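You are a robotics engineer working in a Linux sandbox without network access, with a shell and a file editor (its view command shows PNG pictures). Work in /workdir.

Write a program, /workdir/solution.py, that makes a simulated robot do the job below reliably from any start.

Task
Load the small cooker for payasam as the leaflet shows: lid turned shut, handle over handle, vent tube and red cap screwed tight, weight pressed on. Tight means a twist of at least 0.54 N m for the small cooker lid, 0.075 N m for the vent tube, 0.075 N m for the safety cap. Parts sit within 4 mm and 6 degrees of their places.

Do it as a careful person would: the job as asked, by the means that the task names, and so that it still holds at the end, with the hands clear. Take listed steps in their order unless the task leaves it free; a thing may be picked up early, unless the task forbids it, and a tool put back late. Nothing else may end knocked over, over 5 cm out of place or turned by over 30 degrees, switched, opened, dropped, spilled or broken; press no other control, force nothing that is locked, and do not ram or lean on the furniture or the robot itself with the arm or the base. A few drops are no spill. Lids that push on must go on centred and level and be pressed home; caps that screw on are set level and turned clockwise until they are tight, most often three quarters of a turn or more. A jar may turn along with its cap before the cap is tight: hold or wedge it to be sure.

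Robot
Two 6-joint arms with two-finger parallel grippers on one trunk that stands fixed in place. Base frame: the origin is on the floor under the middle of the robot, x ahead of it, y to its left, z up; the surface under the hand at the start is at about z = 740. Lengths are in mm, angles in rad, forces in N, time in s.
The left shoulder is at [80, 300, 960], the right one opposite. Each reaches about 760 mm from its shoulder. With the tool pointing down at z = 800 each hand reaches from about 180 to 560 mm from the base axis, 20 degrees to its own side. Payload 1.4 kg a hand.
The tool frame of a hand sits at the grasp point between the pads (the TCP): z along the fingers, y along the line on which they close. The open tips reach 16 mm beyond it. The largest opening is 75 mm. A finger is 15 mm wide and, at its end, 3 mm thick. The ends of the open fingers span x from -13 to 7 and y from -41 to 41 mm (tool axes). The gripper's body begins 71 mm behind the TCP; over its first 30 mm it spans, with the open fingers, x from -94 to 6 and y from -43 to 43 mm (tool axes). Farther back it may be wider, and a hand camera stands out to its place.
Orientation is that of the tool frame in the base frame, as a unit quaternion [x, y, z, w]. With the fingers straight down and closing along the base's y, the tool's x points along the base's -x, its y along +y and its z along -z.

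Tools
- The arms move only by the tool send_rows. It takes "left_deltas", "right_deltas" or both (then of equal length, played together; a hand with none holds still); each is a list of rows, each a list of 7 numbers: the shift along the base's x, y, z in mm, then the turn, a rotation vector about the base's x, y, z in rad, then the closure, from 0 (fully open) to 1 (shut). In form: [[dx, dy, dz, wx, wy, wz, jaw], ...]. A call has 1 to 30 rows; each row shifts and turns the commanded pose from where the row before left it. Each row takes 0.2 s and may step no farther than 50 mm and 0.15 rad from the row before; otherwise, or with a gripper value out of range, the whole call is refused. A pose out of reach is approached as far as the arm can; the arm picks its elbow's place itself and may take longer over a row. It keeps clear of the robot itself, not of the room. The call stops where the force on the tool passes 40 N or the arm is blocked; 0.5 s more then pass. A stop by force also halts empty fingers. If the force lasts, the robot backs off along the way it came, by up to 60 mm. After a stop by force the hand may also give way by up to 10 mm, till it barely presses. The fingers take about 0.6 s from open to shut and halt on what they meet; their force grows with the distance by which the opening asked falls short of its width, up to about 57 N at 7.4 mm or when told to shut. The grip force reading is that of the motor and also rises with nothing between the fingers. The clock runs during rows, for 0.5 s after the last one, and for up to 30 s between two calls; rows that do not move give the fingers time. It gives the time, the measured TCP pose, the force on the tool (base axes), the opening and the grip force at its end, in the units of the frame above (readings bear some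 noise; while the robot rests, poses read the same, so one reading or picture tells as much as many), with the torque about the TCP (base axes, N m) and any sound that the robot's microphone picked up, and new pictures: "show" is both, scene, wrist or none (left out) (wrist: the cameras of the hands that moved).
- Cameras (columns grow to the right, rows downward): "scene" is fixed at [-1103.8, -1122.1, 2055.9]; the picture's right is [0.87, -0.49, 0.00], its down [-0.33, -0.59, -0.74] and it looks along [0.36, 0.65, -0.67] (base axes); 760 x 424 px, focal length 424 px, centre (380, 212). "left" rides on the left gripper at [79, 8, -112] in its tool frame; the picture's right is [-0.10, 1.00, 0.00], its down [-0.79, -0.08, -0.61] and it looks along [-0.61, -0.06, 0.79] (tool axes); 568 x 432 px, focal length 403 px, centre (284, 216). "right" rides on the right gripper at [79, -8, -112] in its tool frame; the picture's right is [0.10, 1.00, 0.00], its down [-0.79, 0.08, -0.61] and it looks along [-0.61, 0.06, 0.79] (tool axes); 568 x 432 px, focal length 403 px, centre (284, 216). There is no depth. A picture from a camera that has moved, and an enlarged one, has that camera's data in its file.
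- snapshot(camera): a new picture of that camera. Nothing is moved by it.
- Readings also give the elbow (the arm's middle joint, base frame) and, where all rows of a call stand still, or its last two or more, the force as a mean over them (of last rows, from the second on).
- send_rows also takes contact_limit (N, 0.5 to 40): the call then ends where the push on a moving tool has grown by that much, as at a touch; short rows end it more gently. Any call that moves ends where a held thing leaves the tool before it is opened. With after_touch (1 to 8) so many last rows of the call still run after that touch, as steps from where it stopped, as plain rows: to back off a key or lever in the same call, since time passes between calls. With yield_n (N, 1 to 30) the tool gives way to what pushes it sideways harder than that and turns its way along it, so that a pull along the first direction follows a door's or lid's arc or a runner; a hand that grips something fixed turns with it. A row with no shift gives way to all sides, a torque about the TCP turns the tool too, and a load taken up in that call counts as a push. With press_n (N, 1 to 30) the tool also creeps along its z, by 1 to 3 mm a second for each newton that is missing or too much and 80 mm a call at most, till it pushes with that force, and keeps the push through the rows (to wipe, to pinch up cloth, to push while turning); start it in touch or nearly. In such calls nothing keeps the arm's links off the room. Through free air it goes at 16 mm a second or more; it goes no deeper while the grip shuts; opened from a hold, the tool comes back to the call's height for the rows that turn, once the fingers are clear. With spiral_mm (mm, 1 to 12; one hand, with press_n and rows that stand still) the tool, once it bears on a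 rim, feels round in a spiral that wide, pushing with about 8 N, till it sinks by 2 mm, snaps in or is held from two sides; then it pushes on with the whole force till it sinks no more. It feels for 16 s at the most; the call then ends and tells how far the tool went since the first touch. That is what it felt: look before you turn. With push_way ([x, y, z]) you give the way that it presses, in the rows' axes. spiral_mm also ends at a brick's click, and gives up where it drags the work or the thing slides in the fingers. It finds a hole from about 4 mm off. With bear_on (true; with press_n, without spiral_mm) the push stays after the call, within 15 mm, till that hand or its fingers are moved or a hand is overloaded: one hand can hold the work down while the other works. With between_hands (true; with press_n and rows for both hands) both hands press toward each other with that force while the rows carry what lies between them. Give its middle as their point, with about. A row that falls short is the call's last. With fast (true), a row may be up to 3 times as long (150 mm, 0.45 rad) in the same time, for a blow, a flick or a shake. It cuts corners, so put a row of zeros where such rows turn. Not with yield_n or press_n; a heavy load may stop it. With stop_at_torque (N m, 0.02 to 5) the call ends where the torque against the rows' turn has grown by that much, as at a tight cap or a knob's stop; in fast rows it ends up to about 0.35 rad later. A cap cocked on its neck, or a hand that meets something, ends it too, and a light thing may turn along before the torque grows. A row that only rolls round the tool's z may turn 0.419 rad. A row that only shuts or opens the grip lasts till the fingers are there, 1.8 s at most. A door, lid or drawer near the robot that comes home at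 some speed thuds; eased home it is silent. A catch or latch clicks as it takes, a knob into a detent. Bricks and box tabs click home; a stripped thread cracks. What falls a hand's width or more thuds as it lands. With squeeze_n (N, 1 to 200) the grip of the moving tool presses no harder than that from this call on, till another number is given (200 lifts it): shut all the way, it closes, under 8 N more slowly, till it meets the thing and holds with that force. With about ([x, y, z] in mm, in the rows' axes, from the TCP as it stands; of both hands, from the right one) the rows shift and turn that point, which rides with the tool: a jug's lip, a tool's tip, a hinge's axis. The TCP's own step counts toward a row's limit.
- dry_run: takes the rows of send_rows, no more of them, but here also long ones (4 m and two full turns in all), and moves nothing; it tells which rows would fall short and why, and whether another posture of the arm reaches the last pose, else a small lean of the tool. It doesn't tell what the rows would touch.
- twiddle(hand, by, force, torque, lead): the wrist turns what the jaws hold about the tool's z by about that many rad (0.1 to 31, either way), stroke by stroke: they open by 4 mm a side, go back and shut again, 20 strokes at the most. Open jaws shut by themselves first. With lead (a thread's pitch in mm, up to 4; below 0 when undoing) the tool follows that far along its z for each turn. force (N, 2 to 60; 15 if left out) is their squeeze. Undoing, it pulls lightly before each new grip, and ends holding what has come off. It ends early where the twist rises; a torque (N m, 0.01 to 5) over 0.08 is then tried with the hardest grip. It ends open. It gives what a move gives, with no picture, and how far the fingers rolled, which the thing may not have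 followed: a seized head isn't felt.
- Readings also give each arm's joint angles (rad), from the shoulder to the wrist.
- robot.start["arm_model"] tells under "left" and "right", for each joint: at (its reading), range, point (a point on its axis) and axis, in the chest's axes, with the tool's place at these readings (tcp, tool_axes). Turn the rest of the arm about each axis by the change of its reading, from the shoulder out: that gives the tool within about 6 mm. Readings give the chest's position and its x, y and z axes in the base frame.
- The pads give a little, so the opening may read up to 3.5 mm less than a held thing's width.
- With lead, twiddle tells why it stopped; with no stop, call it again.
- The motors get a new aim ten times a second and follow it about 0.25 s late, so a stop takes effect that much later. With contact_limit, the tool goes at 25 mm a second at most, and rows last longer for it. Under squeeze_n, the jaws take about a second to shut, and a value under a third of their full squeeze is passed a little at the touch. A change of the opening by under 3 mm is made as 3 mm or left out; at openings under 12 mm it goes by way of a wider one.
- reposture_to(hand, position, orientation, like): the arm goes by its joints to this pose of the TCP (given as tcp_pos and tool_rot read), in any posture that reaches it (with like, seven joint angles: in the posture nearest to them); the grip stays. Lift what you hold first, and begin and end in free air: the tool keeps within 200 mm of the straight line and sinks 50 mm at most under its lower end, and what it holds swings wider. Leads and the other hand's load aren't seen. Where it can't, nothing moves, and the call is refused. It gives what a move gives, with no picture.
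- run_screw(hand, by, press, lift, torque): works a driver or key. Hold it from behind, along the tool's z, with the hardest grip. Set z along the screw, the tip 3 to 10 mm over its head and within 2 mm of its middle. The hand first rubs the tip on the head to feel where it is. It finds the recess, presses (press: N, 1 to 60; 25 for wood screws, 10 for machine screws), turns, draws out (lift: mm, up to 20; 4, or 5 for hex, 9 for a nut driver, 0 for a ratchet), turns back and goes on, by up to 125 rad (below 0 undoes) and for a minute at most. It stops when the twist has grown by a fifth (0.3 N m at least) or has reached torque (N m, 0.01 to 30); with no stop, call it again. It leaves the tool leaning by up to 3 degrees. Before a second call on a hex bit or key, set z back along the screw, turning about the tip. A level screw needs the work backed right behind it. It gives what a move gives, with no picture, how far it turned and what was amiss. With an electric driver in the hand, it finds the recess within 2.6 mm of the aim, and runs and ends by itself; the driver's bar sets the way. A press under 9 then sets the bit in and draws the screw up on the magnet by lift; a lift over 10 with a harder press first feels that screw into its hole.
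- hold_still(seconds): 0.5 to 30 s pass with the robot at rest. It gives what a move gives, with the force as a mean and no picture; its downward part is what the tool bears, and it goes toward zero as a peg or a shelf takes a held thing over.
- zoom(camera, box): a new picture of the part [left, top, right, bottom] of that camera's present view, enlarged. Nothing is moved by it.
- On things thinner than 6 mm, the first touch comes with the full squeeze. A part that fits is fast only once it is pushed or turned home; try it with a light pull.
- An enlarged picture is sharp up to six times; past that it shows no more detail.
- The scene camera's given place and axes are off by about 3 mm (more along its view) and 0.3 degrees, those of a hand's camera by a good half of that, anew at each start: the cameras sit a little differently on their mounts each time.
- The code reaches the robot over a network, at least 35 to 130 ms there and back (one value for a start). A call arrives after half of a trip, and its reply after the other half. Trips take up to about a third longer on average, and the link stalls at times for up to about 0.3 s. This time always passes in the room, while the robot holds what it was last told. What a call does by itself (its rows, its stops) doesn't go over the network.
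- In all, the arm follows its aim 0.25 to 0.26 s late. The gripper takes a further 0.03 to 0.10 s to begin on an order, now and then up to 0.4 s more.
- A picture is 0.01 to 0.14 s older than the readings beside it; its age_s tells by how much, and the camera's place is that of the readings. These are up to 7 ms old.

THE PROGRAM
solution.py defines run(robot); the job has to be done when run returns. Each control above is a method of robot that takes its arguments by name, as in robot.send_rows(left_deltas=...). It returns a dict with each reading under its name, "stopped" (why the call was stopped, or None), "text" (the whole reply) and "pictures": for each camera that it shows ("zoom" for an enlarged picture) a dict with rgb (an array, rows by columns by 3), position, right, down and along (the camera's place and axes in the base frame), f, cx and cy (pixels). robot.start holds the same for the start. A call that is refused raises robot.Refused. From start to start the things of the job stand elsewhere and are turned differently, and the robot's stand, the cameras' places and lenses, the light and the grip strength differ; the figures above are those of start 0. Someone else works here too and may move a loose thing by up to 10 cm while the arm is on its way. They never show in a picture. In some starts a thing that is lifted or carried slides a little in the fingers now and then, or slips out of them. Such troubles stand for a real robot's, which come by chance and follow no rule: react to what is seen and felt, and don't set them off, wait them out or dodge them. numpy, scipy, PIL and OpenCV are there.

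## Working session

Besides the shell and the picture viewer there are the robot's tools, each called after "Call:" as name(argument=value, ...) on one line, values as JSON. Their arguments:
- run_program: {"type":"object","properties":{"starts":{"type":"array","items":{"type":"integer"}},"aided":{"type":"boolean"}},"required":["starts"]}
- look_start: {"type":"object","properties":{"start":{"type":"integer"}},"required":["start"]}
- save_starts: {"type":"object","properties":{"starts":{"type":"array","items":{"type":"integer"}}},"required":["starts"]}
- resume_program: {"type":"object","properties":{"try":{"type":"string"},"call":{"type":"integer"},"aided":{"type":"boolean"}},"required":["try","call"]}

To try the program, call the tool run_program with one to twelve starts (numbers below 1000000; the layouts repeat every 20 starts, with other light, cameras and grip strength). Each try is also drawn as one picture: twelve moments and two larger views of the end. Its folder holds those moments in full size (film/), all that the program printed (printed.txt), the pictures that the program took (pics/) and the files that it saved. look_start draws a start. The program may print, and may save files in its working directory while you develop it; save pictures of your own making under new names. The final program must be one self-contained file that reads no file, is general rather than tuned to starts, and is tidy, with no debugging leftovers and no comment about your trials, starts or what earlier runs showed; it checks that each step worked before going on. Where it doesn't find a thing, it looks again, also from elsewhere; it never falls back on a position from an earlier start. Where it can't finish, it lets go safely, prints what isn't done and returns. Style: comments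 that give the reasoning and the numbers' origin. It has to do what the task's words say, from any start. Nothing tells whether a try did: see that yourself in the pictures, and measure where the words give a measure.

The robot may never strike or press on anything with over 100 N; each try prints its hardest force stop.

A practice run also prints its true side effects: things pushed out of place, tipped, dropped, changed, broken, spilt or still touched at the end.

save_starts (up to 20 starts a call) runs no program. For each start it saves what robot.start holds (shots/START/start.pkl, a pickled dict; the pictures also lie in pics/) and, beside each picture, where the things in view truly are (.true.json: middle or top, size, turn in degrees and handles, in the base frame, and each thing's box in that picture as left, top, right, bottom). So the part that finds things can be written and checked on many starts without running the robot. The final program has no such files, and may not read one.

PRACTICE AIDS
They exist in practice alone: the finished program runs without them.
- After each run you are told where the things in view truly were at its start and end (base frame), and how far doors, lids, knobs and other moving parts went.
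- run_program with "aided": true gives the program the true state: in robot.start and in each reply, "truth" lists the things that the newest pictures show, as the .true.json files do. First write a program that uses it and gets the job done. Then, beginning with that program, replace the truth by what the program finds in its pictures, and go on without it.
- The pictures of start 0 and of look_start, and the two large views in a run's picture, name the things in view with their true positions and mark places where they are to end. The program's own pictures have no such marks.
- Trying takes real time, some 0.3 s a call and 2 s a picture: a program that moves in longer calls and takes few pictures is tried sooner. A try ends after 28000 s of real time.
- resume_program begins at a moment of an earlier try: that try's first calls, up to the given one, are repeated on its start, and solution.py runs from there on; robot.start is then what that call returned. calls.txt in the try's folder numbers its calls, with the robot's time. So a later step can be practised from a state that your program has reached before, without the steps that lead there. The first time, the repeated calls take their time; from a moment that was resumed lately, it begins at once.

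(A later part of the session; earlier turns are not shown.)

```bash
cd /workdir && cat src/70_handling.py
```

```text
# ---------------------------------------------------------------- grasps

HOVER = 45.0       # from this far above a grasp the camera sees the part and the fingers touch nothing
FINGERTIP = 16.4
EMPTY = 0.4        # empty fingers shut to 0.0; the thinnest wall reads 0.8 or more


class Grasp:
    """A way to hold a part: the tool's pose G in the part's frame, and the width that the fingers close on.

    The hand may come askew by a turn about the place it grips; closing, it brings the part round.
    Where there is little to hold, it first aims deeper by press, so that the fingertips surely touch down.
    """

    def __init__(self, G, width, spare=21.0, squeeze=200, cost=0.0, skew=(0, 0, 0), press=0):
        self.G, self.width, self.opening, self.squeeze, self.cost = G, width, width + spare, squeeze, cost
        self.approach, self.press = turned(G, skew, apply(G, UP * 12)), press


def tilted(tilt, point, beyond):
    """The tool, tilted about its closing axis (degrees), with its fingertips that far beyond a point."""
    return pose(Ry(-tilt * DEG) @ DOWN, point) @ at(0.5, 0, beyond - FINGERTIP)


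def pinches(radius, top, depth, width, tilts):
    """Grasps on a round wall from either side, with the fingers' lowest corner depth below its top."""
    grasps = []
    for tilt, side in zip(*grid_of(tilts, (1, -1))):
        R = Ry(-tilt * DEG) @ DOWN
        finger = hand_balls(width)[:, :3] @ R.T
        x, _, z = finger[finger[:, 2].argmin()]
        grasps.append(Grasp(pose(R, (3 - x, side * radius, top - depth - z)), width, cost=tilt / 200))
    return grasps


def handle_grasps(places, height):
    """Grasps across a handle. Those with the camera facing the pot come first."""
    return [Grasp(pose(Rz(turn), (x, 0, height)) @ tilted(tilt, (0, 0, 0), 5.5), 30.0, cost=abs(tilt) / 100 + 0.2 * (turn == 0))
            for x, turn, tilt in zip(*grid_of(places, (0, np.pi), (-30, -15, 0, 10, 20, 30, 42)))]


def stud_grasps():
    """Grasps on the lid's middle stud, which is 22 mm from its centre of mass. From its handle the lid would swing down."""
    return [Grasp(pose(Rz(turn), UP * (BOSS_TOP + 7)) @ tilted(tilt, (0.05 * tilt, 0, 0), 6 - 0.08 * tilt), 7.8, 10,
                  cost=tilt / 60 + 0.2 * abs(np.cos(turn)), press=3)
            for turn, tilt in zip(*grid_of(np.arange(0, 360, 15) * DEG, (0, 12, 24, 35)))]


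def top_grasps(part, tilts=(0, 10, 20, 30), spare=16):
    """Grasps on a small part from above, with the fingertips 2.5 mm over its underside."""
    return [Grasp(tilted(tilt, (0, 0, 8.5), 6 - 0.05 * tilt), 2 * part.radius, spare, 20, tilt / 60) for tilt in tilts]


def side_grasps(part, height):
    """Grasps on a lying small part: across it at a height along its axis, or on its two ends."""
    grasps = []
    for beyond, skew in zip(*grid_of((7.4, 4.0, 1.5), (0, 15, -15, 28, -28))):
        options = dict(spare=14 + 0.5 * abs(skew), squeeze=25, cost=abs(skew) / 40 + ((7.4 - beyond) / 8) ** 2)
        grasps += [Grasp(tilted(angle * side, (0, 0, height), beyond), 2 * part.radius, skew=(skew * DEG, 0, 0), **options)
                   for angle, side in zip(*grid_of(np.arange(45, 136, 7.5), (1, -1)))]
        for side in (1, -1):
            G = pose(Rx(side * np.pi / 2), UP * part.height / 2) @ tilted(0, (0, 0, 0), beyond)
            grasps.append(Grasp(G, part.height, skew=(0, skew * DEG, 0), **options))
    return grasps


def fingertips(way):
    """Tool poses, and their costs, at which the shut fingers stand on the origin and just reach it along way."""
    yaw, tilt, lean = grid_of(np.arange(0, 360, 15), (0, 10, 18, 26), (-16, -8, 0, 8, 16))
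    R = Rz(yaw * DEG) @ Ry(-tilt * DEG) @ DOWN @ Rx(lean * DEG)
    points = hand_balls(0)[:, :3] @ R.swapaxes(1, 2)
    lowest = points[..., 2].min(1, keepdims=True)
    points = np.where(points[..., 2:] < lowest[..., None] + 7, points, np.nan)
    aside = np.cross(UP, way)
    foot = np.nanmax(points @ way, 1, keepdims=True) * way + np.nanmean(points @ aside, 1, keepdims=True) * aside + lowest * UP
    return pose(R, -foot), (tilt + np.abs(lean)) / 200


class Plan:
    """Which hand takes a part with which grasp, and the tool's poses at the pick and at the place."""

    def __init__(self, part, hand, grasp, pick, place, good):
        self.part, self.hand, self.grasp, self.pick, self.place, self.good = part, hand, grasp, pick, place, good
        self.G = grasp.G  # how the part really hangs in the fingers, once that has been seen

    @property
    def load(self):
        return apply(inv(self.G), self.part.corners)


def best_descent(hand, poses, rise, things, opening, need=0.5, ample=8.0, costs=0.0):
    """The best of the tool poses to come straight down to from rise above, and how good it is."""
    good = np.full(len(poses), -np.inf)
    sensible = (poses[:, 2, 2] < -0.6) & (np.abs(poses[:, 2, 1]) < 0.45)
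    if sensible.any():
        ways = np.stack([raised(poses[sensible], height) for height in np.linspace(0, rise, 2 + int(rise / 60))], 1)
        good[sensible] = merit(hand, ways, things, need, ample, opening=opening)
    good = good - costs
    return poses[good.argmax()], good.max()


def lower(hand, goal):
    """Comes down gently on goal unless something is in the way, and gives how far from it the tool ends.

    It goes in stages, each of which corrects the one before while the joints keep their sense of turning.
    Their friction can hold the tool up, or pass for a touch of 10 N, so a stage that fails gets a firmer try.
    """
    for height, step in (22, 8), (10, 4), (4, 3), (0, 2):
        stage = raised(goal, height)
        if hand.tool[2, 3] > stage[2, 3] + 3 or height == 0:
            if all(hand.move(stage, step, contact_limit=limit) or hand.tool[2, 3] > stage[2, 3] + 4 for limit in (10, 18)):
                break
    return norm(gap(hand.tool, goal)[0])


# ---------------------------------------------------------------- picking and placing

class Handler:
    """Takes parts up and sets them down."""

    def __init__(self, table):
        self.table, self.rig = table, table.rig
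        self.held = None       # the plan whose part is in the hand
        self.failed = []       # tool poses at which a grasp has failed

    def plan(self, part, grasps, targets, rise=HOVER, need=0.5, riders=()):
        """The best plan to take a part to one of its target poses, or None.

        targets(hand, grasp) gives a stack of poses for the part and their costs; without it the part
        stays where it is. The hand comes down from rise above and keeps need mm off all other things.
        """
        things, picks, best = self.table.things(part, *riders), [], None
        own = [thing.body for thing in (part, *riders)] if part.handled else []
        for hand in self.rig.hands:
            for grasp in grasps:
                poses = part.T @ (at()[None] if part.handled else SPIN) @ grasp.approach
                costs = grasp.cost + sum(0.5 * (np.abs((poses - T)[:, :3] * [20, 20, 20, 1]).max((1, 2)) < 8) for T in self.failed)
                if part.small:  # the fingers have to close level with the table
                    costs = costs + 4 * np.abs(poses[:, 2, 1])
                descent = (HOVER, things + own, grasp.opening, 0.5) if targets else (rise, things, grasp.opening, need)
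                picks.append((*best_descent(hand, poses, *descent, 4 if part.small else 8, costs), hand, grasp))
        for pick, good, hand, grasp in sorted(picks, key=lambda option: -option[1]):
            if good == -np.inf or (best and good + 2 <= best.good):
                break
            if not targets:
                return Plan(part, hand, grasp, pick, pick, good)
            poses, costs = targets(hand, grasp)
            place, also = best_descent(hand, poses @ grasp.G, rise, things, grasp.width + 8, need, need + 10, costs)
            if good + 2 * also > (best.good if best else -np.inf):
                best = Plan(part, hand, grasp, pick, place, good + 2 * also)
        return best

    def reach_for(self, plan):
        """Goes to the grasp and closes the fingers. It comes down only when two looks in a row agree."""
        hand, part = plan.hand, plan.part
        self.table.park(self.rig.other(hand))
        hand.open_to(plan.grasp.opening)
        self.failed.append(plan.pick)
        self.table.go(hand, raised(plan.pick, HOVER))
        relative, last = inv(part.T) @ plan.pick, None
        for _ in range(4):
            if not self.table.measure(part, hand.look(), 6.0 if last is None else 3.0):
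                break
            plan.pick = part.T @ relative
            if last is not None and norm(plan.pick[:3, 3] - last) < 2.0:
                return self.close_on(plan)
            last = plan.pick[:3, 3]
            hand.move(raised(plan.pick, 24), 10)
            hand.settle(raised(plan.pick, 24), 1.0, 2)
        raise Trouble(f"the {part.name} is not where it was")

    def close_on(self, plan):
        hand, part, grasp = plan.hand, plan.part, plan.grasp
        if lower(hand, plan.pick) > 4:
            raise Trouble(f"the fingers met something beside the {part.name}")
        if grasp.press:
            hand.sink(grasp.press)
        if not max(EMPTY, grasp.width - 5) < hand.grip(grasp.squeeze) < grasp.width + 4:
            raise Trouble(f"the fingers did not close on the {part.name} as they should")
        self.failed = self.failed[:-1]

    def fetch(self, plan):
        self.reach_for(plan)
        self.held, self.table.carried = plan, plan.part
        self.table.unload(plan.part)
        plan.hand.move(raised(plan.pick, HOVER), 8)
        self.check_grip()
        if not plan.part.small:
            self.regard(plan.hand.look())

    def check_grip(self):
        if self.held.hand.width < max(EMPTY, self.held.grasp.width - 6):
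            raise Trouble(f"the {self.held.part.name} slipped out of the fingers")

    def regard(self, view):
        """Notes how the held part hangs: it droops from a pinch, and may have slid."""
        plan, part, tips, fits = self.held, self.held.part, apply(view.tool, UP * 12), []
        for shift, turn in ((1.5, 3), (4, 7)) if part.small else ((3, 5), (1.5, 6), (7, 12)):
            fits.append(fit_part(part, view, view.tool @ inv(plan.G), [shift] * 3, (turn, turn, 0.6 * turn * (not part.small)), tips))
            if borne_out(fits[-1], 0.65):
                break
        found = max(fits, key=lambda found: found.support)
        if not borne_out(found):
            raise Trouble(f"the {part.name} does not hang in the fingers as it should")
        part.T, plan.G = found.T, inv(found.T) @ view.tool

    def carry(self, hand, goal):
        """Takes a hand, with the part that it may hold, to a tool pose. A pan has to stay level on the way."""
        if self.held is None:
            return self.table.go(hand, goal)
        part = self.held.part
        self.table.go(hand, goal, [part], self.held.load, self.held.G[2, :3] if part.face in ("yellow", "brown") else None)
        self.check_grip()

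    def peek(self, hand, near):
        """Measures the cooker from a posture like the tool pose near, so that the arm errs alike in both.

        Right over the cooker the camera would look past it. So the hand stands back and aside
        until the cooker shows beside the fingers and their load. Under 0.4 of its rim is too little to go by.
        """
        table, cooker, load = self.table, self.table.cooker, self.held.load if self.held else None
        view = View(hand, hand.whole)  # only its geometry is used
        free = view.free.copy()
        if self.held:
            ahead = load[apply(inv(hand.mount), load)[:, 2] > 20]
            cv2.fillPoly(free, [cv2.convexHull(np.round(view.project(apply(view.tool, ahead))).astype(np.int32))], 0)
        back, side, up, yaw = grid_of(np.arange(0, 201, 40.0), np.arange(-150, 151, 50.0), (0, 45, 90), np.arange(-60, 61, 20) * DEG)
        facing = bearing(near[:3, :3] @ hand.mount[:3, 2])
        poses = pose(Rz(yaw) @ near[:3, :3], near[:3, 3] + np.stack([-back, side, up], 1) @ Rz(facing).T)
        rim = apply(cooker.T, ring(87, COOKER_RIM, 12)[:, 0])
        share = sample(free, view.project(apply(view.tool @ inv(poses), rim))).mean(1)
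        change = np.abs(hand.joints_for(poses) - hand.joints_for(near))[:, :5].sum(1)
        good = np.interp(share, (0, 0.4, 0.8), (-3.2, 1.2, 2.4)) - 0.4 * change - norm(poses[:, :3, 3] - near[:3, 3]) / 500
        if self.held:  # should the part slip, it is to fall well within the table's edge
            good -= np.clip(2 - inside(table.top, (poses @ inv(self.held.G))[:, :3, 3]) / 45, 0, 3)
        best = np.argsort(-good)[:200]
        good = good[best] + 0.5 * merit(hand, poses[best, None], table.things(table.carried), 12, 25, load=load)
        if good.max() == -np.inf:
            raise Trouble("the hand finds no place to look at the cooker from")
        self.carry(hand, poses[best[good.argmax()]])
        view = hand.look()
        if self.held:
            self.regard(view)
        if not table.measure(cooker, view, aslant=True):
            raise Trouble("the cooker is not where it was")

    def set_down(self, goal, slack=8.5):
        """Lowers the held part to a tool pose and lets go."""
        hand, part, grasp = self.held.hand, self.held.part, self.held.grasp
        short = lower(hand, raised(goal, -1.0))
        self.check_grip()
        if short > slack:
            raise Trouble(f"the {part.name} met something on its way down")
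        self.release(goal @ inv(grasp.G))

    def release(self, T):
        """Lets go of the held part, which then stands at the pose T."""
        hand, part = self.held.hand, self.held.part
        hand.open_to(hand.width + (16 if part.small or part.handled else 6))
        part.T, self.held, self.table.carried = T, None, None

    def rise(self, hand, height=HOVER):
        """Draws the fingers straight up, slowly at first."""
        heights = np.array([4, 8, 12, 16, *np.linspace(27, height, int(height / 15)), height])
        hand.follow(hand.within_reach(raised(hand.tool, heights[:, None])))

    def free_spot(self, hand, part):
        """A level place with room round it that the hand can reach, and how good it is, in mm.

        It lies as nearly as may be 370 mm from the shoulder that is nearest to the cooker: there that arm is most agile.
        """
        table, places = self.table, MAP[::5, ::5].reshape(-1, 3)
        places = places[(np.abs(table.off_trays(places)) > part.radius + 20) & (inside(table.top, places) > part.radius + 30)]
        places = places + UP * table.floor(places)[:, None]
        others = table.things(part, *table.furniture) + FIXTURES[1:]
        room = np.min([distance(thing.solids, thing.T, places + UP * z) for thing in others for z in (10, 95)], 0) - part.radius
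        own = SHOULDER[hand.side]
        away = places - (own if part.handled else min(SHOULDER.values(), key=lambda point: norm(point - table.cooker.place)))
        good = (np.minimum(room, 110) - 1000 * (room < 15) - np.abs(norm(away[:, :2]) - 370) - 0.1 * np.abs(away[:, 1])
                - 3 * np.maximum(norm((places - own)[:, :2]) - 500, 0))
        return places[good.argmax()], good.max()

    def shift(self, plan):
        """Carries out a plan that ends on the table."""
        if plan is None:
            raise Trouble("no hand can take the part where it lies")
        part = plan.part
        self.fetch(plan)
        self.carry(plan.hand, raised(plan.place, HOVER))
        self.set_down(plan.place)
        if part.small and part.T[2, 2] > 0.9:
            part.T = pose(p=[*part.place[:2], self.table.floor(part.place)])
        self.rise(plan.hand)

    def bring_closer(self, part, grasps, yaw=None):
        """Sets a part that lies awkwardly down again at a better place, turned toward yaw if that is given."""
        targets, others = {}, self.table.things(part, *self.table.furniture) + FIXTURES[1:]
        for hand in self.rig.hands:
            spot, good = self.free_spot(hand, part)
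            poses = pose(p=spot) @ SPIN
            room = np.min([distance(thing.solids, thing.T, apply(poses, part.corners)).min(1) for thing in others], 0)
            turn = 0 if yaw is None else np.abs(wrap(bearing(poses[:, :3, 0]) - yaw))
            targets[hand] = poses, np.where(room > 10, 0.5 * turn + (110 - good) / 200, np.inf)
        self.shift(self.plan(part, grasps, lambda hand, grasp: targets[hand]))

    def stand_up(self, part, height):
        """Turns a lying part upright, or failing that lays it down so that it can be stood up next.

        The hand can tilt by some 45 degrees, once at the pick and once at the place. The part may be
        let go leaning by up to 20 degrees: it would topple only beyond 40.
        """
        spots = {hand: self.free_spot(hand, part)[0] for hand in self.rig.hands}
        leans = np.array([0, 7, 14, 20])

        def upright(hand, grasp):
            side = np.sign(grasp.G[0, 2])
            leaning = [turned(at(), [0, side * lean * DEG, 0], np.array([side * part.radius, 0, 0])) for lean in leans]
            return np.concatenate([pose(p=spots[hand]) @ SPIN @ T for T in leaning]), np.repeat(leans / 60, len(SPIN))

        grasps = side_grasps(part, height)
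        square = [grasp for grasp in grasps if grasp.width < part.height and grasp.cost < 0.6 and grasp.G[2, 2] < -0.3]
        plan = self.plan(part, square, upright, 30)
        if plan is None:
            now, spot = part.T, spots[min(self.rig.hands, key=lambda hand: norm(part.place - SHOULDER[hand.side]))]
            poses, costs = [], []
            for yaw in np.arange(0, 360, 40) * DEG:
                part.T = pose(Rz(yaw) @ Ry(np.pi / 2), spot + UP * part.radius) @ at(z=-part.height / 2)
                then = self.plan(part, square, upright, 30)
                poses.extend(part.T @ SPIN)
                costs.extend([-0.3 * then.good if then else 3.0] * len(SPIN))
            part.T, poses = now, np.array(poses)
            plan = self.plan(part, grasps, lambda hand, grasp: (poses, 1 + np.array(costs) + 4 * np.abs((poses @ grasp.G)[:, 2, 1])), 30)
        self.shift(plan)

    def let_go(self):
        """After trouble: puts back what is still held, and takes the hands up and away."""
        plan = self.held
        if plan and plan.hand.width > EMPTY:
            self.clear_off(plan.hand)
            self.carry(plan.hand, raised(plan.pick, HOVER))
            self.set_down(plan.pick, slack=HOVER)
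            plan.part.T = plan.pick @ inv(plan.grasp.G)
        elif plan:  # it has fallen, and is first sought beneath the hand
            was, now = plan.pick @ inv(plan.grasp.G), plan.hand.tool @ inv(plan.G)
            plan.part.T = pose(Rz(bearing(now[:3, 1]) - bearing(was[:3, 1])) @ was[:3, :3], [*now[:2, 3], was[2, 3]])
        self.held = self.table.carried = None
        for hand in self.rig.hands:
            if hand.jaw == 1:
                hand.open_to(hand.width + 8)
            self.clear_off(hand)

    def clear_off(self, hand):
        """Lifts a hand straight up until it is free of everything."""
        way = np.array([hand.tool, *hand.within_reach(raised(hand.tool, np.arange(8, 180, 8.0)[:, None]))])
        free = clearance(hand, way, self.table.things(self.table.carried), load=self.held.load if self.held else None) > 20
        hand.follow(way[1:free.argmax() + 1 if free.any() else None])
```

```bash
cd /workdir && sed -n 288,320p src/80_steps.py; cat src/90_run.py; cat src/60_table.py
```

```text
            return self.put_lid_aside()
        hand = plan.hand
        if lid not in table.loaded:
            table.park(self.rig.other(hand))
            handler.peek(hand, raised(plan.place, 40))
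        handler.fetch(plan)
        goal = self.lid_seat(ARROW) @ plan.G
        handler.carry(hand, raised(goal, 30))
        hand.settle(raised(goal, 30), 1.0, 2)
        if lower(hand, raised(goal, -2.5)) > 15:
            raise Trouble("the lid met something on its way down")
        way = np.array([turned(hand.tool, -UP * angle, self.cooker.place) for angle in np.linspace(0, CAUGHT, 9)])
        hand.follow(hand.within_reach(way), stop_at_torque=0.45)
        handler.check_grip()
        handler.release(self.lid_seat(bearing((hand.tool @ inv(plan.G))[:3, 0]) - self.cooker.yaw))
        table.loaded.append(lid)
        handler.rise(hand)

    def put_lid_aside(self):
        self.handler.bring_closer(self.lid, stud_grasps(), HANDLE_WAY + ARROW)

    def over_handles(self, plan, height):
        if plan is None:
            raise Trouble("no hand can reach the handles")
        self.table.park(self.rig.other(plan.hand))
        plan.hand.open_to(FULL_OPENING)
        self.table.go(plan.hand, raised(plan.pick, height))
        self.see_handles(plan.hand)
        return plan.hand

    def swing_lid(self, turn):
        """Pushes the lid's handle round till it is that far from shut, unless the cooker turns along.



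# ---------------------------------------------------------------- the run

def attempt(job, step, *arguments):
    """Does a step and tells whether it worked. After trouble it lets go and begins again, with a fresh look."""
    for count in range(8):
        try:
            if count:
                job.handler.let_go()
            if count in (2, 4) and job.table.top is not None:
                job.table.look_round()
            if count < 6:  # the last rounds only let go
                step(*arguments)
            return count < 6
        except (Trouble, job.rig.robot.Refused) as trouble:
            print(f"Trouble: {trouble}.")
            job.table.shun()
    return False


def run(robot):
    job = Job(robot)
    steps = [("find the parts", job.table.survey),
             *((f"put the {part.name} in place", job.load, part) for part in job.layers),
             ("turn the lid shut", job.close_lid),
             ("screw on the vent tube", job.screw_on, job.vent),
             ("screw on the red cap", job.screw_on, job.cap),
             ("press on the weight", job.press_on, job.weight),
             ("take the hands clear", job.table.park, *job.rig.hands)]
    while steps and attempt(job, *steps[0][1:]):
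        steps.pop(0)
    print("Not done: " + "; ".join(step[0] for step in steps) + "." if steps else "Done.")


# ---------------------------------------------------------------- what is on the table

# Tool places (mm), headings and tilts (degrees) from which a hand sees its half of the table.
# They use every wrist joint over a wide range, which the calibration needs.
OUTLOOKS = {"left": [(300, 300, 1000, 0, 0), (240, 460, 1040, -90, 30), (280, 380, 1000, -45, -15), (400, 160, 1000, -75, -15),
                     (260, 170, 1000, 80, 20), (240, 220, 1000, 30, -15), (480, 340, 1000, 30, -15), (240, 420, 1000, -30, -15)],
            "right": [(300, -330, 1000, 0, 0), (260, -300, 1000, 75, 10), (240, -420, 1000, 30, -15), (360, -540, 1000, -75, -15),
                      (280, -340, 1000, -60, -15), (240, -200, 1000, -90, 30), (240, -220, 1000, -30, -15), (480, -260, 1000, -15, -15)]}
# The rims are given 2 mm more than they measure, for what the trays' places may be off.
TRAY_SOLIDS = [Box((-150, 150), (-210, 210), (0, 4)),
               *(Box((x - 5, x + 5), (-210, 210), (0, 12)) for x in (-147, 147)),
               *(Box((-150, 150), (y - 5, y + 5), (0, 12)) for y in (-207, 207))]


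class Table:
    """What the robot knows of the things before it, and how it looks at them and moves among them."""

    def __init__(self, rig):
        self.rig = rig
        self.parts = make_parts()
        self.cooker, self.cover, self.gasket, self.lid = self.parts[0], *self.parts[4:7]
        self.loaded = []       # the parts that are in or on the cooker
        self.carried = None    # the part that is in a hand
        self.trays, self.furniture, self.top, self.leaflet = [], [], None, None
        self.latest, self.shunned = [], []  # the camera's place at the last look, and at looks that were in vain

    def things(self, *without):
        return [thing for thing in (*self.furniture, self.leaflet, *self.parts)
                if thing is not None and thing.T is not None and thing not in without]

    def off_trays(self, places):
        """Signed distance of places from the nearer tray."""
        return np.min([outside_tray(places, tray) for tray in self.trays], 0)

    def floor(self, places):
        return np.where(self.off_trays(places) < 0, TRAY_FLOOR, TABLE)

    def put(self, part, T):
        """Notes a part's pose. The cooker takes along what is loaded, and so does the lid once it is on."""
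        group = [self.cooker, *self.loaded]
        if part.T is not None and part in group and part in (self.cooker, self.lid):
            change = T @ inv(part.T)
            for member in group:
                member.T = change @ member.T
        part.T = T

    def unload(self, part):
        self.loaded = [other for other in self.loaded if other is not part]

    # ------------------------------------------------------------ moving

    def go(self, hand, goal, without=(), load=None, upright=None):
        path = []
        for leg in route(hand, goal, self.things(*without), load, upright):
            path += [*leg, leg[-1]]  # a row at rest keeps the lagging arm from cutting the corner
        why = hand.follow(path)
        if why:
            raise Trouble(f"the {hand.side} hand was stopped on its way ({why})")

    def park(self, *hands):
        for hand in hands:
            if norm(gap(hand.tool, PARKED[hand.side])[0]) > 30:
                self.go(hand, PARKED[hand.side])

    def viewpoint(self, hand, target, reach, things):
        """The tool pose that shows target from most nearly above and reach away, and how good it is."""
        azimuth, tilt = grid_of(bearing(target - SHOULDER[hand.side]) + np.arange(-105, 106, 15) * DEG, np.arange(-45, 31, 7.5) * DEG)
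        R = Rz(azimuth) @ Ry(tilt) @ DOWN
        sight = hand.mount[:3, :3] @ unit([0, -0.23, 1])  # the middle of what the gripper leaves free
        T = pose(R, target - R @ (hand.mount[:3, 3] + reach * sight))
        good = (merit(hand, T[:, None], things, 15, 30, opening=FULL_OPENING)
                - 1.2 * angle_between(R @ sight, -UP) - 0.1 * np.abs(hand.joints_for(T)[:, 5]))
        good -= sum(0.6 * np.exp(-(norm(target - R @ sight * reach - eye) / 50) ** 2) for eye in self.shunned)
        return T[good.argmax()], good.max()

    def look_at(self, target, reach, hands=None):
        """A view of target by the hand that gets the best one, or None if it is out of sight for both."""
        options = [(*self.viewpoint(hand, target, reach + more, self.things()), hand)
                   for more in (0, 50) for hand in hands or self.rig.hands]
        T, good, hand = max(options[:len(options) // 2], key=lambda option: option[1])
        if good == -np.inf:
            T, good, hand = max(options, key=lambda option: option[1])
        if good == -np.inf:
            return None
        self.park(self.rig.other(hand))
        hand.open_to(FULL_OPENING)
        self.go(hand, T)
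        self.latest = [apply(T, hand.mount[:3, 3])]
        return hand.look()

    def shun(self):
        """Has later looks taken from elsewhere than the last one, where the light may be kinder."""
        self.shunned, self.latest = self.shunned + self.latest, []

    # ------------------------------------------------------------ looking

    def overview(self):
        """Views from all outlooks. They lie above everything within reach."""
        self.park(*self.rig.hands)
        views = []
        for hand in self.rig.hands:
            hand.open_to(FULL_OPENING)
            for *place, azimuth, tilt in OUTLOOKS[hand.side]:
                hand.follow(by_joints(hand, hand.tool, pose(Rz(azimuth * DEG) @ Ry(tilt * DEG) @ DOWN, place)))
                views.append(hand.look())
            hand.follow(by_joints(hand, hand.tool, PARKED[hand.side]))
        return views

    def survey(self):
        """Calibrates both arms and finds what is on the table."""
        views = self.overview()
        trays = []
        for hand in self.rig.hands:
            own = [view for view in views if view.hand is hand]
            hand.mount = camera_mount(hand.side)
            calibrate_mount(hand, own[:4])
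            for view in own:
                view.update()
            trays.append(rough_tray(own, hand.side))
        self.trays, miss = calibrate(self.rig, views, trays)
        if miss > 2.0:
            raise Trouble("the trays' outlines don't fit the pictures")
        self.furniture = [Thing("tray", TRAY_SOLIDS, pose(Rz(yaw), (x, y, TABLE))) for x, y, yaw in self.trays]
        for part in self.parts:
            if not part.small:
                self.spot_large(part, views)
        self.top, self.leaflet = table_and_leaflet(views, [part for part in self.parts if part.T is not None], self.trays)
        self.spot_small(views)
        for part in self.parts:
            if part.T is None:
                self.locate(part)

    def spot_large(self, part, views, dropped=False):
        """Seeks a large part all over the views. Tells whether it was found.

        One that has been dropped may lean on another part, or on the cooker's rim.
        """
        on_cooker = part is self.lid and part in self.loaded
        hidden = hidden_by([] if on_cooker or part is self.cooker or self.cooker.T is None else [self.cooker.body])
        found = find_large(part, views, part.place[2] if on_cooker else TABLE if part is self.cooker else TRAY_FLOOR, False, hidden)
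        if found:
            height = part.place[2] if on_cooker else self.floor(found.place)
            self.put(part, pose(Rz(bearing(found.T[:3, 0])), [*found.place[:2], height]))
        elif dropped and part is not self.cooker and not on_cooker:
            found = next(filter(None, (find_large(part, views, TRAY_FLOOR + height, True, hidden) for height in (12, 32, COOKER_RIM))), None)
            part.T = found.T if found else part.T
        return found is not None

    def spot_small(self, views):
        """Takes a close look at each speck in the views until no small part is missing."""
        for red in (False, True):
            for place in specks(red, views, [part for part in self.parts if part.T is not None], self.top, self.leaflet):
                missing = [part for part in self.parts if part.small and part.T is None and (part.face == "red") == red]
                if missing and all(norm((part.middle - place)[:2]) > 25 for part in self.parts if part.T is not None):
                    self.identify(missing, place)

    def look_round(self):
        """Finds the cooker and all loose parts anew, since any of them may have been moved."""
        views = self.overview()
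        self.spot_large(self.outermost(self.cooker), views)
        for part in self.parts[1:]:
            if part.small and part not in self.loaded:
                part.T = None
            elif part not in self.loaded:
                self.spot_large(part, views)
        self.spot_small(views)

    def identify(self, candidates, place):
        """Looks closely at a place and notes which of the small parts is there, if any."""
        view = self.look_at(place, 190)
        if view is None:
            return False
        view = view.hand.zoom(place, 42)
        fits = {part: find_small(part, view, place, self.floor(place)) for part in candidates}
        part = max(fits, key=lambda part: fits[part].support if fits[part] else 0)
        if fits[part]:
            part.T = resting(part, fits[part].T, view.eye, self.floor(fits[part].place))
        else:
            self.shun()
        return fits[part] is not None

    def outermost(self, part):
        """Once the lid is on, the cooker is told by it."""
        return self.lid if part is self.cooker and self.lid in self.loaded else part

    def screens(self, part):
        """The things that may hide some of a large part. The pot may hide its own handle."""
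        pot = self.cooker.body if part is self.cooker else self.cooker
        tall = [self.carried, *self.parts[7:]] if part is self.lid else [pot, *(thing for thing in (self.gasket, self.lid) if thing in self.loaded), self.carried]
        return [thing for thing in tall if thing not in (part, None) and thing.T is not None]

    def covered_shape(self, eye):
        """What shows of the cooker and in it when the gasket hides its rim."""
        seats = {part: apply(inv(self.cooker.T), part.place) for part in (self.cover, self.gasket) if part in self.loaded}
        return np.concatenate([lugs_shape(eye), *(part.shape(eye - seat) + [seat, np.zeros(3)] for part, seat in seats.items())])

    def fit_large(self, part, view, shifts, tilt, aslant):
        """The best fit of a large part that may lean by tilt. In a view that is aslant a handle is too vague to go by."""
        hidden, fits = hidden_by(self.screens(part)), []
        for shape in [part.shape, self.covered_shape] if part is self.cooker and self.cover in self.loaded else [part.shape]:
            if part.handled and not aslant:
                fits.append(fit_turned(shape, view, part.T, shifts, (tilt, tilt, 3), part.middle, hidden))
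            else:
                fits.append(fit_part(part, view, part.T, shifts, (tilt, tilt, 0), part.middle, hidden, without_handle(shape)))
        return max(fits, key=lambda found: found.support * found.count)  # a shape that is mostly hidden may fit by chance

    def measure(self, part, view, spread=6.0, aslant=False):
        """Corrects the pose of a part that rests near where it is thought to be. Tells whether it is there."""
        part = self.outermost(part)
        if part.small:
            lying = part.T[2, 2] < 0.9
            view = view.hand.zoom(part.middle, 22 + 1.5 * spread)
            found = fit_part(part, view, part.T, (spread, spread, 2), (2 * lying, 2 * lying, 6 * lying), part.middle)
        else:
            found = self.fit_large(part, view, (spread, spread, 3), 0, aslant)
            if part is not self.cooker and part not in self.loaded:
                # What has been dropped may rest askew on a tray's rim.
                askew = self.fit_large(part, view, (spread, spread, 5), 5, aslant)
                if borne_out(askew) and (askew.support > found.support + 0.15 or part.T[2, 2] < np.cos(2 * DEG)):
                    part.T = askew.T
                    return True
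        if not borne_out(found, 0.22 if part.small else FOUND):  # the hand's shadow dims a small part's edges
            return False
        # The part's height is known from what it rests on, so what the fit finds amiss there is the arm's own error.
        error = apply(found.T @ inv(part.T), part.middle)[2] - part.middle[2]
        if found.support > 0.6:
            view.hand.correct_height(0.7 * error)
            view.update()
        self.put(part, raised(found.T, -error))
        return True

    def look_over(self, part, hands=None):
        """A view that takes in a whole large part, handle and all."""
        return self.look_at(apply(part.T, [35 * part.handled, 0, part.circles[0][1]]), 150 + 1.5 * part.radius, hands)

    def locate(self, part):
        """Finds a part anew: first round the place where it was, then anywhere on the table. Gives a view of a large one."""
        if part.small:
            last, part.T = None if part.T is None else part.middle, None
            if last is not None and not self.identify([part], last):
                self.spot_small(list(filter(None, [self.look_at(last, 280)])))
            if part.T is None:
                self.spot_small(self.overview())
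            if part.T is not None:
                return None
        else:
            part = self.outermost(part)
            for near in (True, True, False, False):
                view = part.T is not None and self.look_over(part)
                if view and self.measure(part, view):
                    return view
                self.shun()
                if not (near and view and self.spot_large(part, [view], True)) and not self.spot_large(part, self.overview(), True):
                    break
        raise Trouble(f"the {part.name} is nowhere to be seen")
```

```bash
cd /workdir && cat src/20_arm.py; cat exp/land.py; cat exp/m3.py; cat mk.sh; cat tools/audit.py
```

```text
# ---------------------------------------------------------------- the arms

# Link lengths and joint ranges as robot.start["arm_model"] gives them. The six angles are
# counted alike for both arms: yaw, shoulder, elbow, wrist pitch, wrist swing, roll.
SHOULDER = {"left": np.array([60.0, 300.0, 960.0]), "right": np.array([60.0, -300.0, 960.0])}
UPPER_ARM, FOREARM, WRIST, ELBOW_ZERO = 264.0, 252.3, 73.9, 0.240
WRIST_IN_TOOL = np.array([-44.0, 0.0, -166.4])
Q_MIN = np.array([-2.58, -1.535, 0.035, -1.535, -1.535, -2.059])
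Q_MAX = np.array([2.58, 2.059, 3.054, 1.535, 1.535, 2.059])
FULL_OPENING = 75.0


def links(side, q):
    """Places of the elbow, the wrist's pitch joint and the wrist's centre."""
    yaw, shoulder, elbow, wrist = np.moveaxis(q[..., :4, None], -2, 0)
    out = heading(yaw[..., 0])
    points = [SHOULDER[side] + 20 * out]
    for length, lean in (UPPER_ARM, shoulder), (FOREARM, shoulder + elbow - ELBOW_ZERO), (WRIST, shoulder + elbow + wrist):
        points.append(points[-1] + length * (np.sin(lean) * out + np.cos(lean) * UP))
    return points[1:]


def forward(side, q):
    """Tool pose at the joint angles q."""
    R = Rz(q[..., 0]) @ Ry(q[..., 1:4].sum(-1) - np.pi) @ Rx(q[..., 4]) @ Rz(q[..., 5]) @ DOWN
    return pose(R, links(side, q)[2] - R @ WRIST_IN_TOOL)


def inverse(side, T):
    """Joint angles for a tool pose. Beyond the reach the elbow angle comes out negative."""
    wrist = T[..., :3, :3] @ WRIST_IN_TOOL + T[..., :3, 3] - SHOULDER[side]
    yaw = bearing(wrist)
    M = Rz(-yaw) @ T[..., :3, :3]
    side_swing = np.arcsin(np.clip(M[..., 1, 2], -1, 1))
    pitch = np.arctan2(-M[..., 0, 2], -M[..., 2, 2])
    roll = bearing((Rx(-side_swing) @ Ry(-pitch) @ M @ DOWN)[..., 0])
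    out = norm(wrist[..., :2]) + WRIST * np.sin(pitch) - 20
    up = wrist[..., 2] + WRIST * np.cos(pitch)
    cosine = (out ** 2 + up ** 2 - UPPER_ARM ** 2 - FOREARM ** 2) / (2 * UPPER_ARM * FOREARM)
    bend = np.arccos(np.clip(cosine, -1, 1))
    shoulder = np.arctan2(out, up) - np.arctan2(FOREARM * np.sin(bend), UPPER_ARM + FOREARM * np.cos(bend))
    elbow = bend + ELBOW_ZERO
    return np.stack([yaw, shoulder, np.where(cosine < 0.99, elbow, -cosine),
                     pitch + np.pi - shoulder - elbow, side_swing, roll], -1)


def sag(q):
    """How far shoulder and wrist give under the arm's own weight (fitted to camera poses)."""
    give, pitch = np.zeros_like(q), np.sin(q[..., 1:4].sum(-1))
    reach = UPPER_ARM * np.sin(q[..., 1]) + FOREARM * np.sin(q[..., 1] + q[..., 2] - ELBOW_ZERO) + WRIST * pitch
    give[..., 1], give[..., 3], give[..., 4] = 0.67 * reach / 400, 0.84 * pitch, -0.76 * np.sin(q[..., 4])
    return give * DEG


def camera_mount(side):
    """The hand camera's nominal pose in the tool frame (from the task's figures)."""
    s = 1 if side == "left" else -1
    u, _, v = np.linalg.svd([[-0.097 * s, -0.7872, -0.609], [0.9953, -0.077 * s, -0.0595 * s],
                             [0, -0.6118, 0.791]])
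    return pose(u @ v, [79, 8 * s, -112.3])


class Hand:
    """One arm. Its callers deal in true poses; the errors of the readings are undone here."""

    def __init__(self, rig, side):
        self.rig, self.side = rig, side
        self.offsets = np.zeros(6)   # true joint angles less those read
        self.stand = np.eye(4)       # how the whole arm is tilted and shifted against its readings
        self.drift = 0.0             # the share of that in height which was found after the calibration
        self.mount = camera_mount(side)
        self.jaw = 0.0
        self.whole = None            # the newest picture that is not enlarged

    def read(self, name):
        return np.array(self.rig.reply[f"{self.side}_{name}"], float)

    @property
    def width(self):
        return float(self.read("gripper_width"))

    @property
    def force(self):
        return self.read("contact_force")

    @property
    def read_pose(self):
        return pose(Rotation.from_quat(self.read("tool_rot")).as_matrix(), self.read("tcp_pos"))

    @property
    def joints(self):
        return inverse(self.side, self.read_pose)

    @property
    def tool(self):
        return self.tool_at(self.joints)

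    def tool_at(self, q):
        return self.stand @ forward(self.side, q + self.offsets + sag(q))

    def correct_height(self, error):
        """Takes note that the tool is that much lower than reckoned. In all that is never over 7 mm."""
        change = np.clip(self.drift - error, -7, 7) - self.drift
        self.drift, self.stand = self.drift + change, raised(self.stand, change)

    def joints_for(self, T):
        q = inverse(self.side, inv(self.stand) @ T) - self.offsets
        return q - sag(q)

    def margin(self, T):
        """Least distance (rad) of a joint from its stop at the pose T; negative if out of reach.

        A nearly straight elbow is as bad as a stop, so 125 mm of reach in hand count as one radian.
        """
        q = self.joints_for(T)
        in_hand = (UPPER_ARM + FOREARM) * (1 - np.cos((q[..., 2] - ELBOW_ZERO) / 2))
        return np.minimum(np.minimum(q - Q_MIN, Q_MAX - q).min(-1), in_hand / 125)

    def within_reach(self, way):
        """The poses of a way up to the first that is out of reach."""
        return way[np.minimum.accumulate(self.margin(way)) > 0]

    def rows(self, path):
        """Rows that lead from the present readings through the true poses of path.

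        They add to the robot's last aim, so each call makes up for what friction left over from the one before.
        """
        rows, last = [], self.read_pose
        for q in map(self.joints_for, path):
            if q[2] < 0:
                raise Trouble(f"the {self.side} hand would have to go beyond its reach")
            for step in line(last, forward(self.side, q), 48.0, 0.145):
                rows.append([*np.concatenate(gap(last, step)).tolist(), self.jaw])
                last = step
        return rows

    def send(self, rows, **options):
        """Plays rows; gives the reason why they were cut short, or None."""
        for k in range(0, len(rows), 30):
            reply = self.rig.call("send_rows", **{self.side + "_deltas": rows[k:k + 30]}, **options)
            if reply["stopped"] or "out of reach" in reply["text"]:
                return reply["stopped"] or "out of reach"
        return None

    def rest(self, rows=1):
        return [[0.0] * 6 + [self.jaw]] * rows

    def follow(self, path, **options):
        return self.send(self.rows(path), **options)

    def move(self, T, step=30.0, **options):
        """A straight move. A last row at rest lets the lagging arm arrive before it is read."""
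        return self.follow([*line(self.tool, T, step), T], **options)

    def settle(self, T, within=0.6, tries=3):
        """Friction leaves the arm a millimetre or two off its aim: nudge it until it reads right."""
        for _ in range(tries):
            d, w = gap(self.tool, T)
            if norm(d) < within and norm(w) < within * DEG:
                break
            self.move(T)
        return norm(gap(self.tool, T)[0])

    def sink(self, depth):
        """Lowers the aim by depth, whatever is in the way, and gives how far the tool has followed."""
        before, count = self.tool[2, 3], int(abs(depth) / 2) + 1
        self.send([[0, 0, -depth / count, 0, 0, 0, self.jaw]] * count + self.rest())
        return before - self.tool[2, 3]

    def slide(self, way, **options):
        """Shifts the aim by a short way. Correcting that by the readings would wind the soft arm up, and it would overshoot."""
        self.send(self.rest(3) + [[*(way / 6).tolist(), 0, 0, 0, self.jaw]] * 6 + self.rest(2), **options)

    def open_to(self, width):
        self.jaw = float(np.clip(1 - width / FULL_OPENING, 0, 1))
        self.send(self.rest())

    def grip(self, force=200):
        self.jaw = 1.0
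        self.send(self.rest(3), squeeze_n=force)
        return self.width

    def look(self):
        """A picture after a row at rest, so that the arm has stopped creeping and the readings go with it."""
        self.send(self.rest(), show="wrist")
        self.whole = self.rig.reply["pictures"][self.side]
        return View(self, self.whole)

    def zoom(self, centre, radius):
        """An enlarged view of a ball in space; six times is as far as the detail goes."""
        local = apply(inv(self.tool @ self.mount), centre)
        whole = self.whole
        rows, columns = whole["rgb"].shape[:2]
        half = np.clip(whole["f"] * radius / local[2], rows / 12, rows / 2) * np.array([columns / rows, 1])
        middle = np.clip(whole["f"] * local[:2] / local[2] + [whole["cx"], whole["cy"]], half, [columns, rows] - half)
        box = [int(round(v)) for v in (*(middle - half), *(middle + half))]
        return View(self, self.rig.robot.zoom(camera=self.side, box=box)["pictures"]["zoom"])


class Rig:
    """The robot with its newest readings."""

    def __init__(self, robot):
        self.robot, self.reply = robot, robot.start
        self.left, self.right = Hand(self, "left"), Hand(self, "right")
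        self.hands = (self.left, self.right)

    def call(self, control, **arguments):
        self.reply = getattr(self.robot, control)(**arguments)
        return self.reply

    def other(self, hand):
        return self.right if hand is self.left else self.left
_rel=Handler.release
def _release(s,T):
    p=s.held.part; h=s.held.hand
    if p.name in LAYERS:
        h.look(); t=DEV['R'].truth[TN[p.name]]; H=h.tool@inv(s.held.G); c=DEV['J'].cooker.place
        DEV['rel']=(p.name,unit(H[:3,2]*[1,1,0]),angle_between(H[:3,2],UP)/DEG,t['tilt'],H[:3,3]-c,np.array(t['centre'])-H[:3,2]*t['size'][2]/2-tplace('cooker'),h.width,h.force[2])
    _rel(s,T)
Handler.release=_release
def landed(r,s,part,*a):
    if r and DEV.get('rel') and DEV['rel'][0]==part.name:
        n,d,te,tt,est,tru,w,f=DEV.pop('rel'); B=np.array([d,np.cross(UP,d),UP]); fin=tplace(n)-tplace('cooker')
        say('LAND',n,f'tilt{te:.0f}/{tt} w{w} f{f} est{(B@est).round(1)} true{(B@tru).round(1)} final{(B@fin).round(1)} t{DEV["R"].truth[TN[n]]["tilt"]} seen{(B@(part.place-s.cooker.place)).round(1)}')
wrapf(Job,'inspect',landed)

wrapf(Hand,'sink',lambda r,h,d:say(' sink',d,round(r,1),h.force))
wrapf(Job,'see_lid',lambda r,s:say('see_lid',r,f'apart{wrap(s.lid.yaw-s.cooker.yaw)/DEG:.1f}',tell('lid'),tell('cooker')))
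wrapf(Job,'tighten_lid',lambda r,s:say('tighten',r))
wrapf(Job,'twist',lambda r,s,h,p,a:say('twist',p.name,round(a/DEG),'M',r,tell(p.name)))
wrapf(Job,'on_post',lambda r,s,p,v:say('on_post',p.name,r,tell(p.name),tell('cooker')))
@traced
def run(R):
    J=begin(R)
    steps=[(p.name,J.load,p) for p in J.layers]+[('lid',J.close_lid),('vent tube',J.screw_on,J.vent),('red cap',J.screw_on,J.cap),('weight',J.press_on,J.weight)]
    for name,*step in steps:
        if name in [p.name for p in J.table.loaded] or name in globals().get('SKIP',()): continue
        if not attempt(J,*step): print('GAVE UP',name); return
        checkpoint(name)
        if name==globals().get('UNTIL'): break
    J.table.park(*J.rig.hands)
wrapf(Job,'see_handles',lambda r,s,h:say('see_handles',f'lid{s.lid.yaw/DEG:.1f} apart{s.apart/DEG:.1f}',tell('lid'),tell('cooker')))
#!/bin/bash
cd /workdir; cat src/*.py exp/logger.py exp/trace.py "$@" > solution.py; python3 -m py_compile solution.py
# last true place of each part against the cooker at that moment (aided runs)
import sys; sys.path.insert(0,'/workdir/tools')
from offl import *
for run in sys.argv[1:]:
    st,log,ex=pickle.load(open(f'/workdir/runs/{run}/log.pkl','rb')); cur={}; last={}; tray={}
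    for i,(n,kw,r) in enumerate([(0,0,st)]+log):
        ts={t['name']:t for t in r.get('truth') or []}; cur.update(ts)
        for t in r.get('truth') or []:
            if t['name']=='green tray': tray.setdefault(t['centre'][1]>-100,[]).append((i,np.array(t['centre'])))
        ref='small cooker' if 'small cooker' in ts else 'small cooker lid' if 'small cooker lid' in ts and ts['small cooker lid']['centre'][2]>870 else None
        if ref:
            C=tpose(ts[ref])
            for k,nm in TN.items():
                if nm in ts and k!='cooker':
                    t=ts[nm]; p=tpose(t)[:3,3]-C[:3,3]
                    if k=='red cap': p=p+52*heading(ts[ref]['yaw']*DEG)
                    last[k]=f"{k.split()[0][:4]}{norm(p[:2]):.1f}/{t['centre'][2]:.0f}"+(f"t{t['tilt']}" if t['tilt'] else '')+(f"y{wrap((t['yaw']-ts[ref]['yaw'])*DEG)/DEG:.0f}" if k=='lid' else '')
    moved=[f"tray{norm(v[-1][1]-v[0][1]):.0f}@{next(i for i,c in v if norm(c-v[0][1])>4)}" for v in tray.values() if norm(v[-1][1]-v[0][1])>4]
    tw=[l.split()[6] for l in open(f'/workdir/runs/{run}/log.txt') if ' twist ' in l and ' 40 M' in l]
    print(run[4:].replace('start',''),*[last.get(k,k+'?') for k in list(TN)[1:]],*moved)
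```

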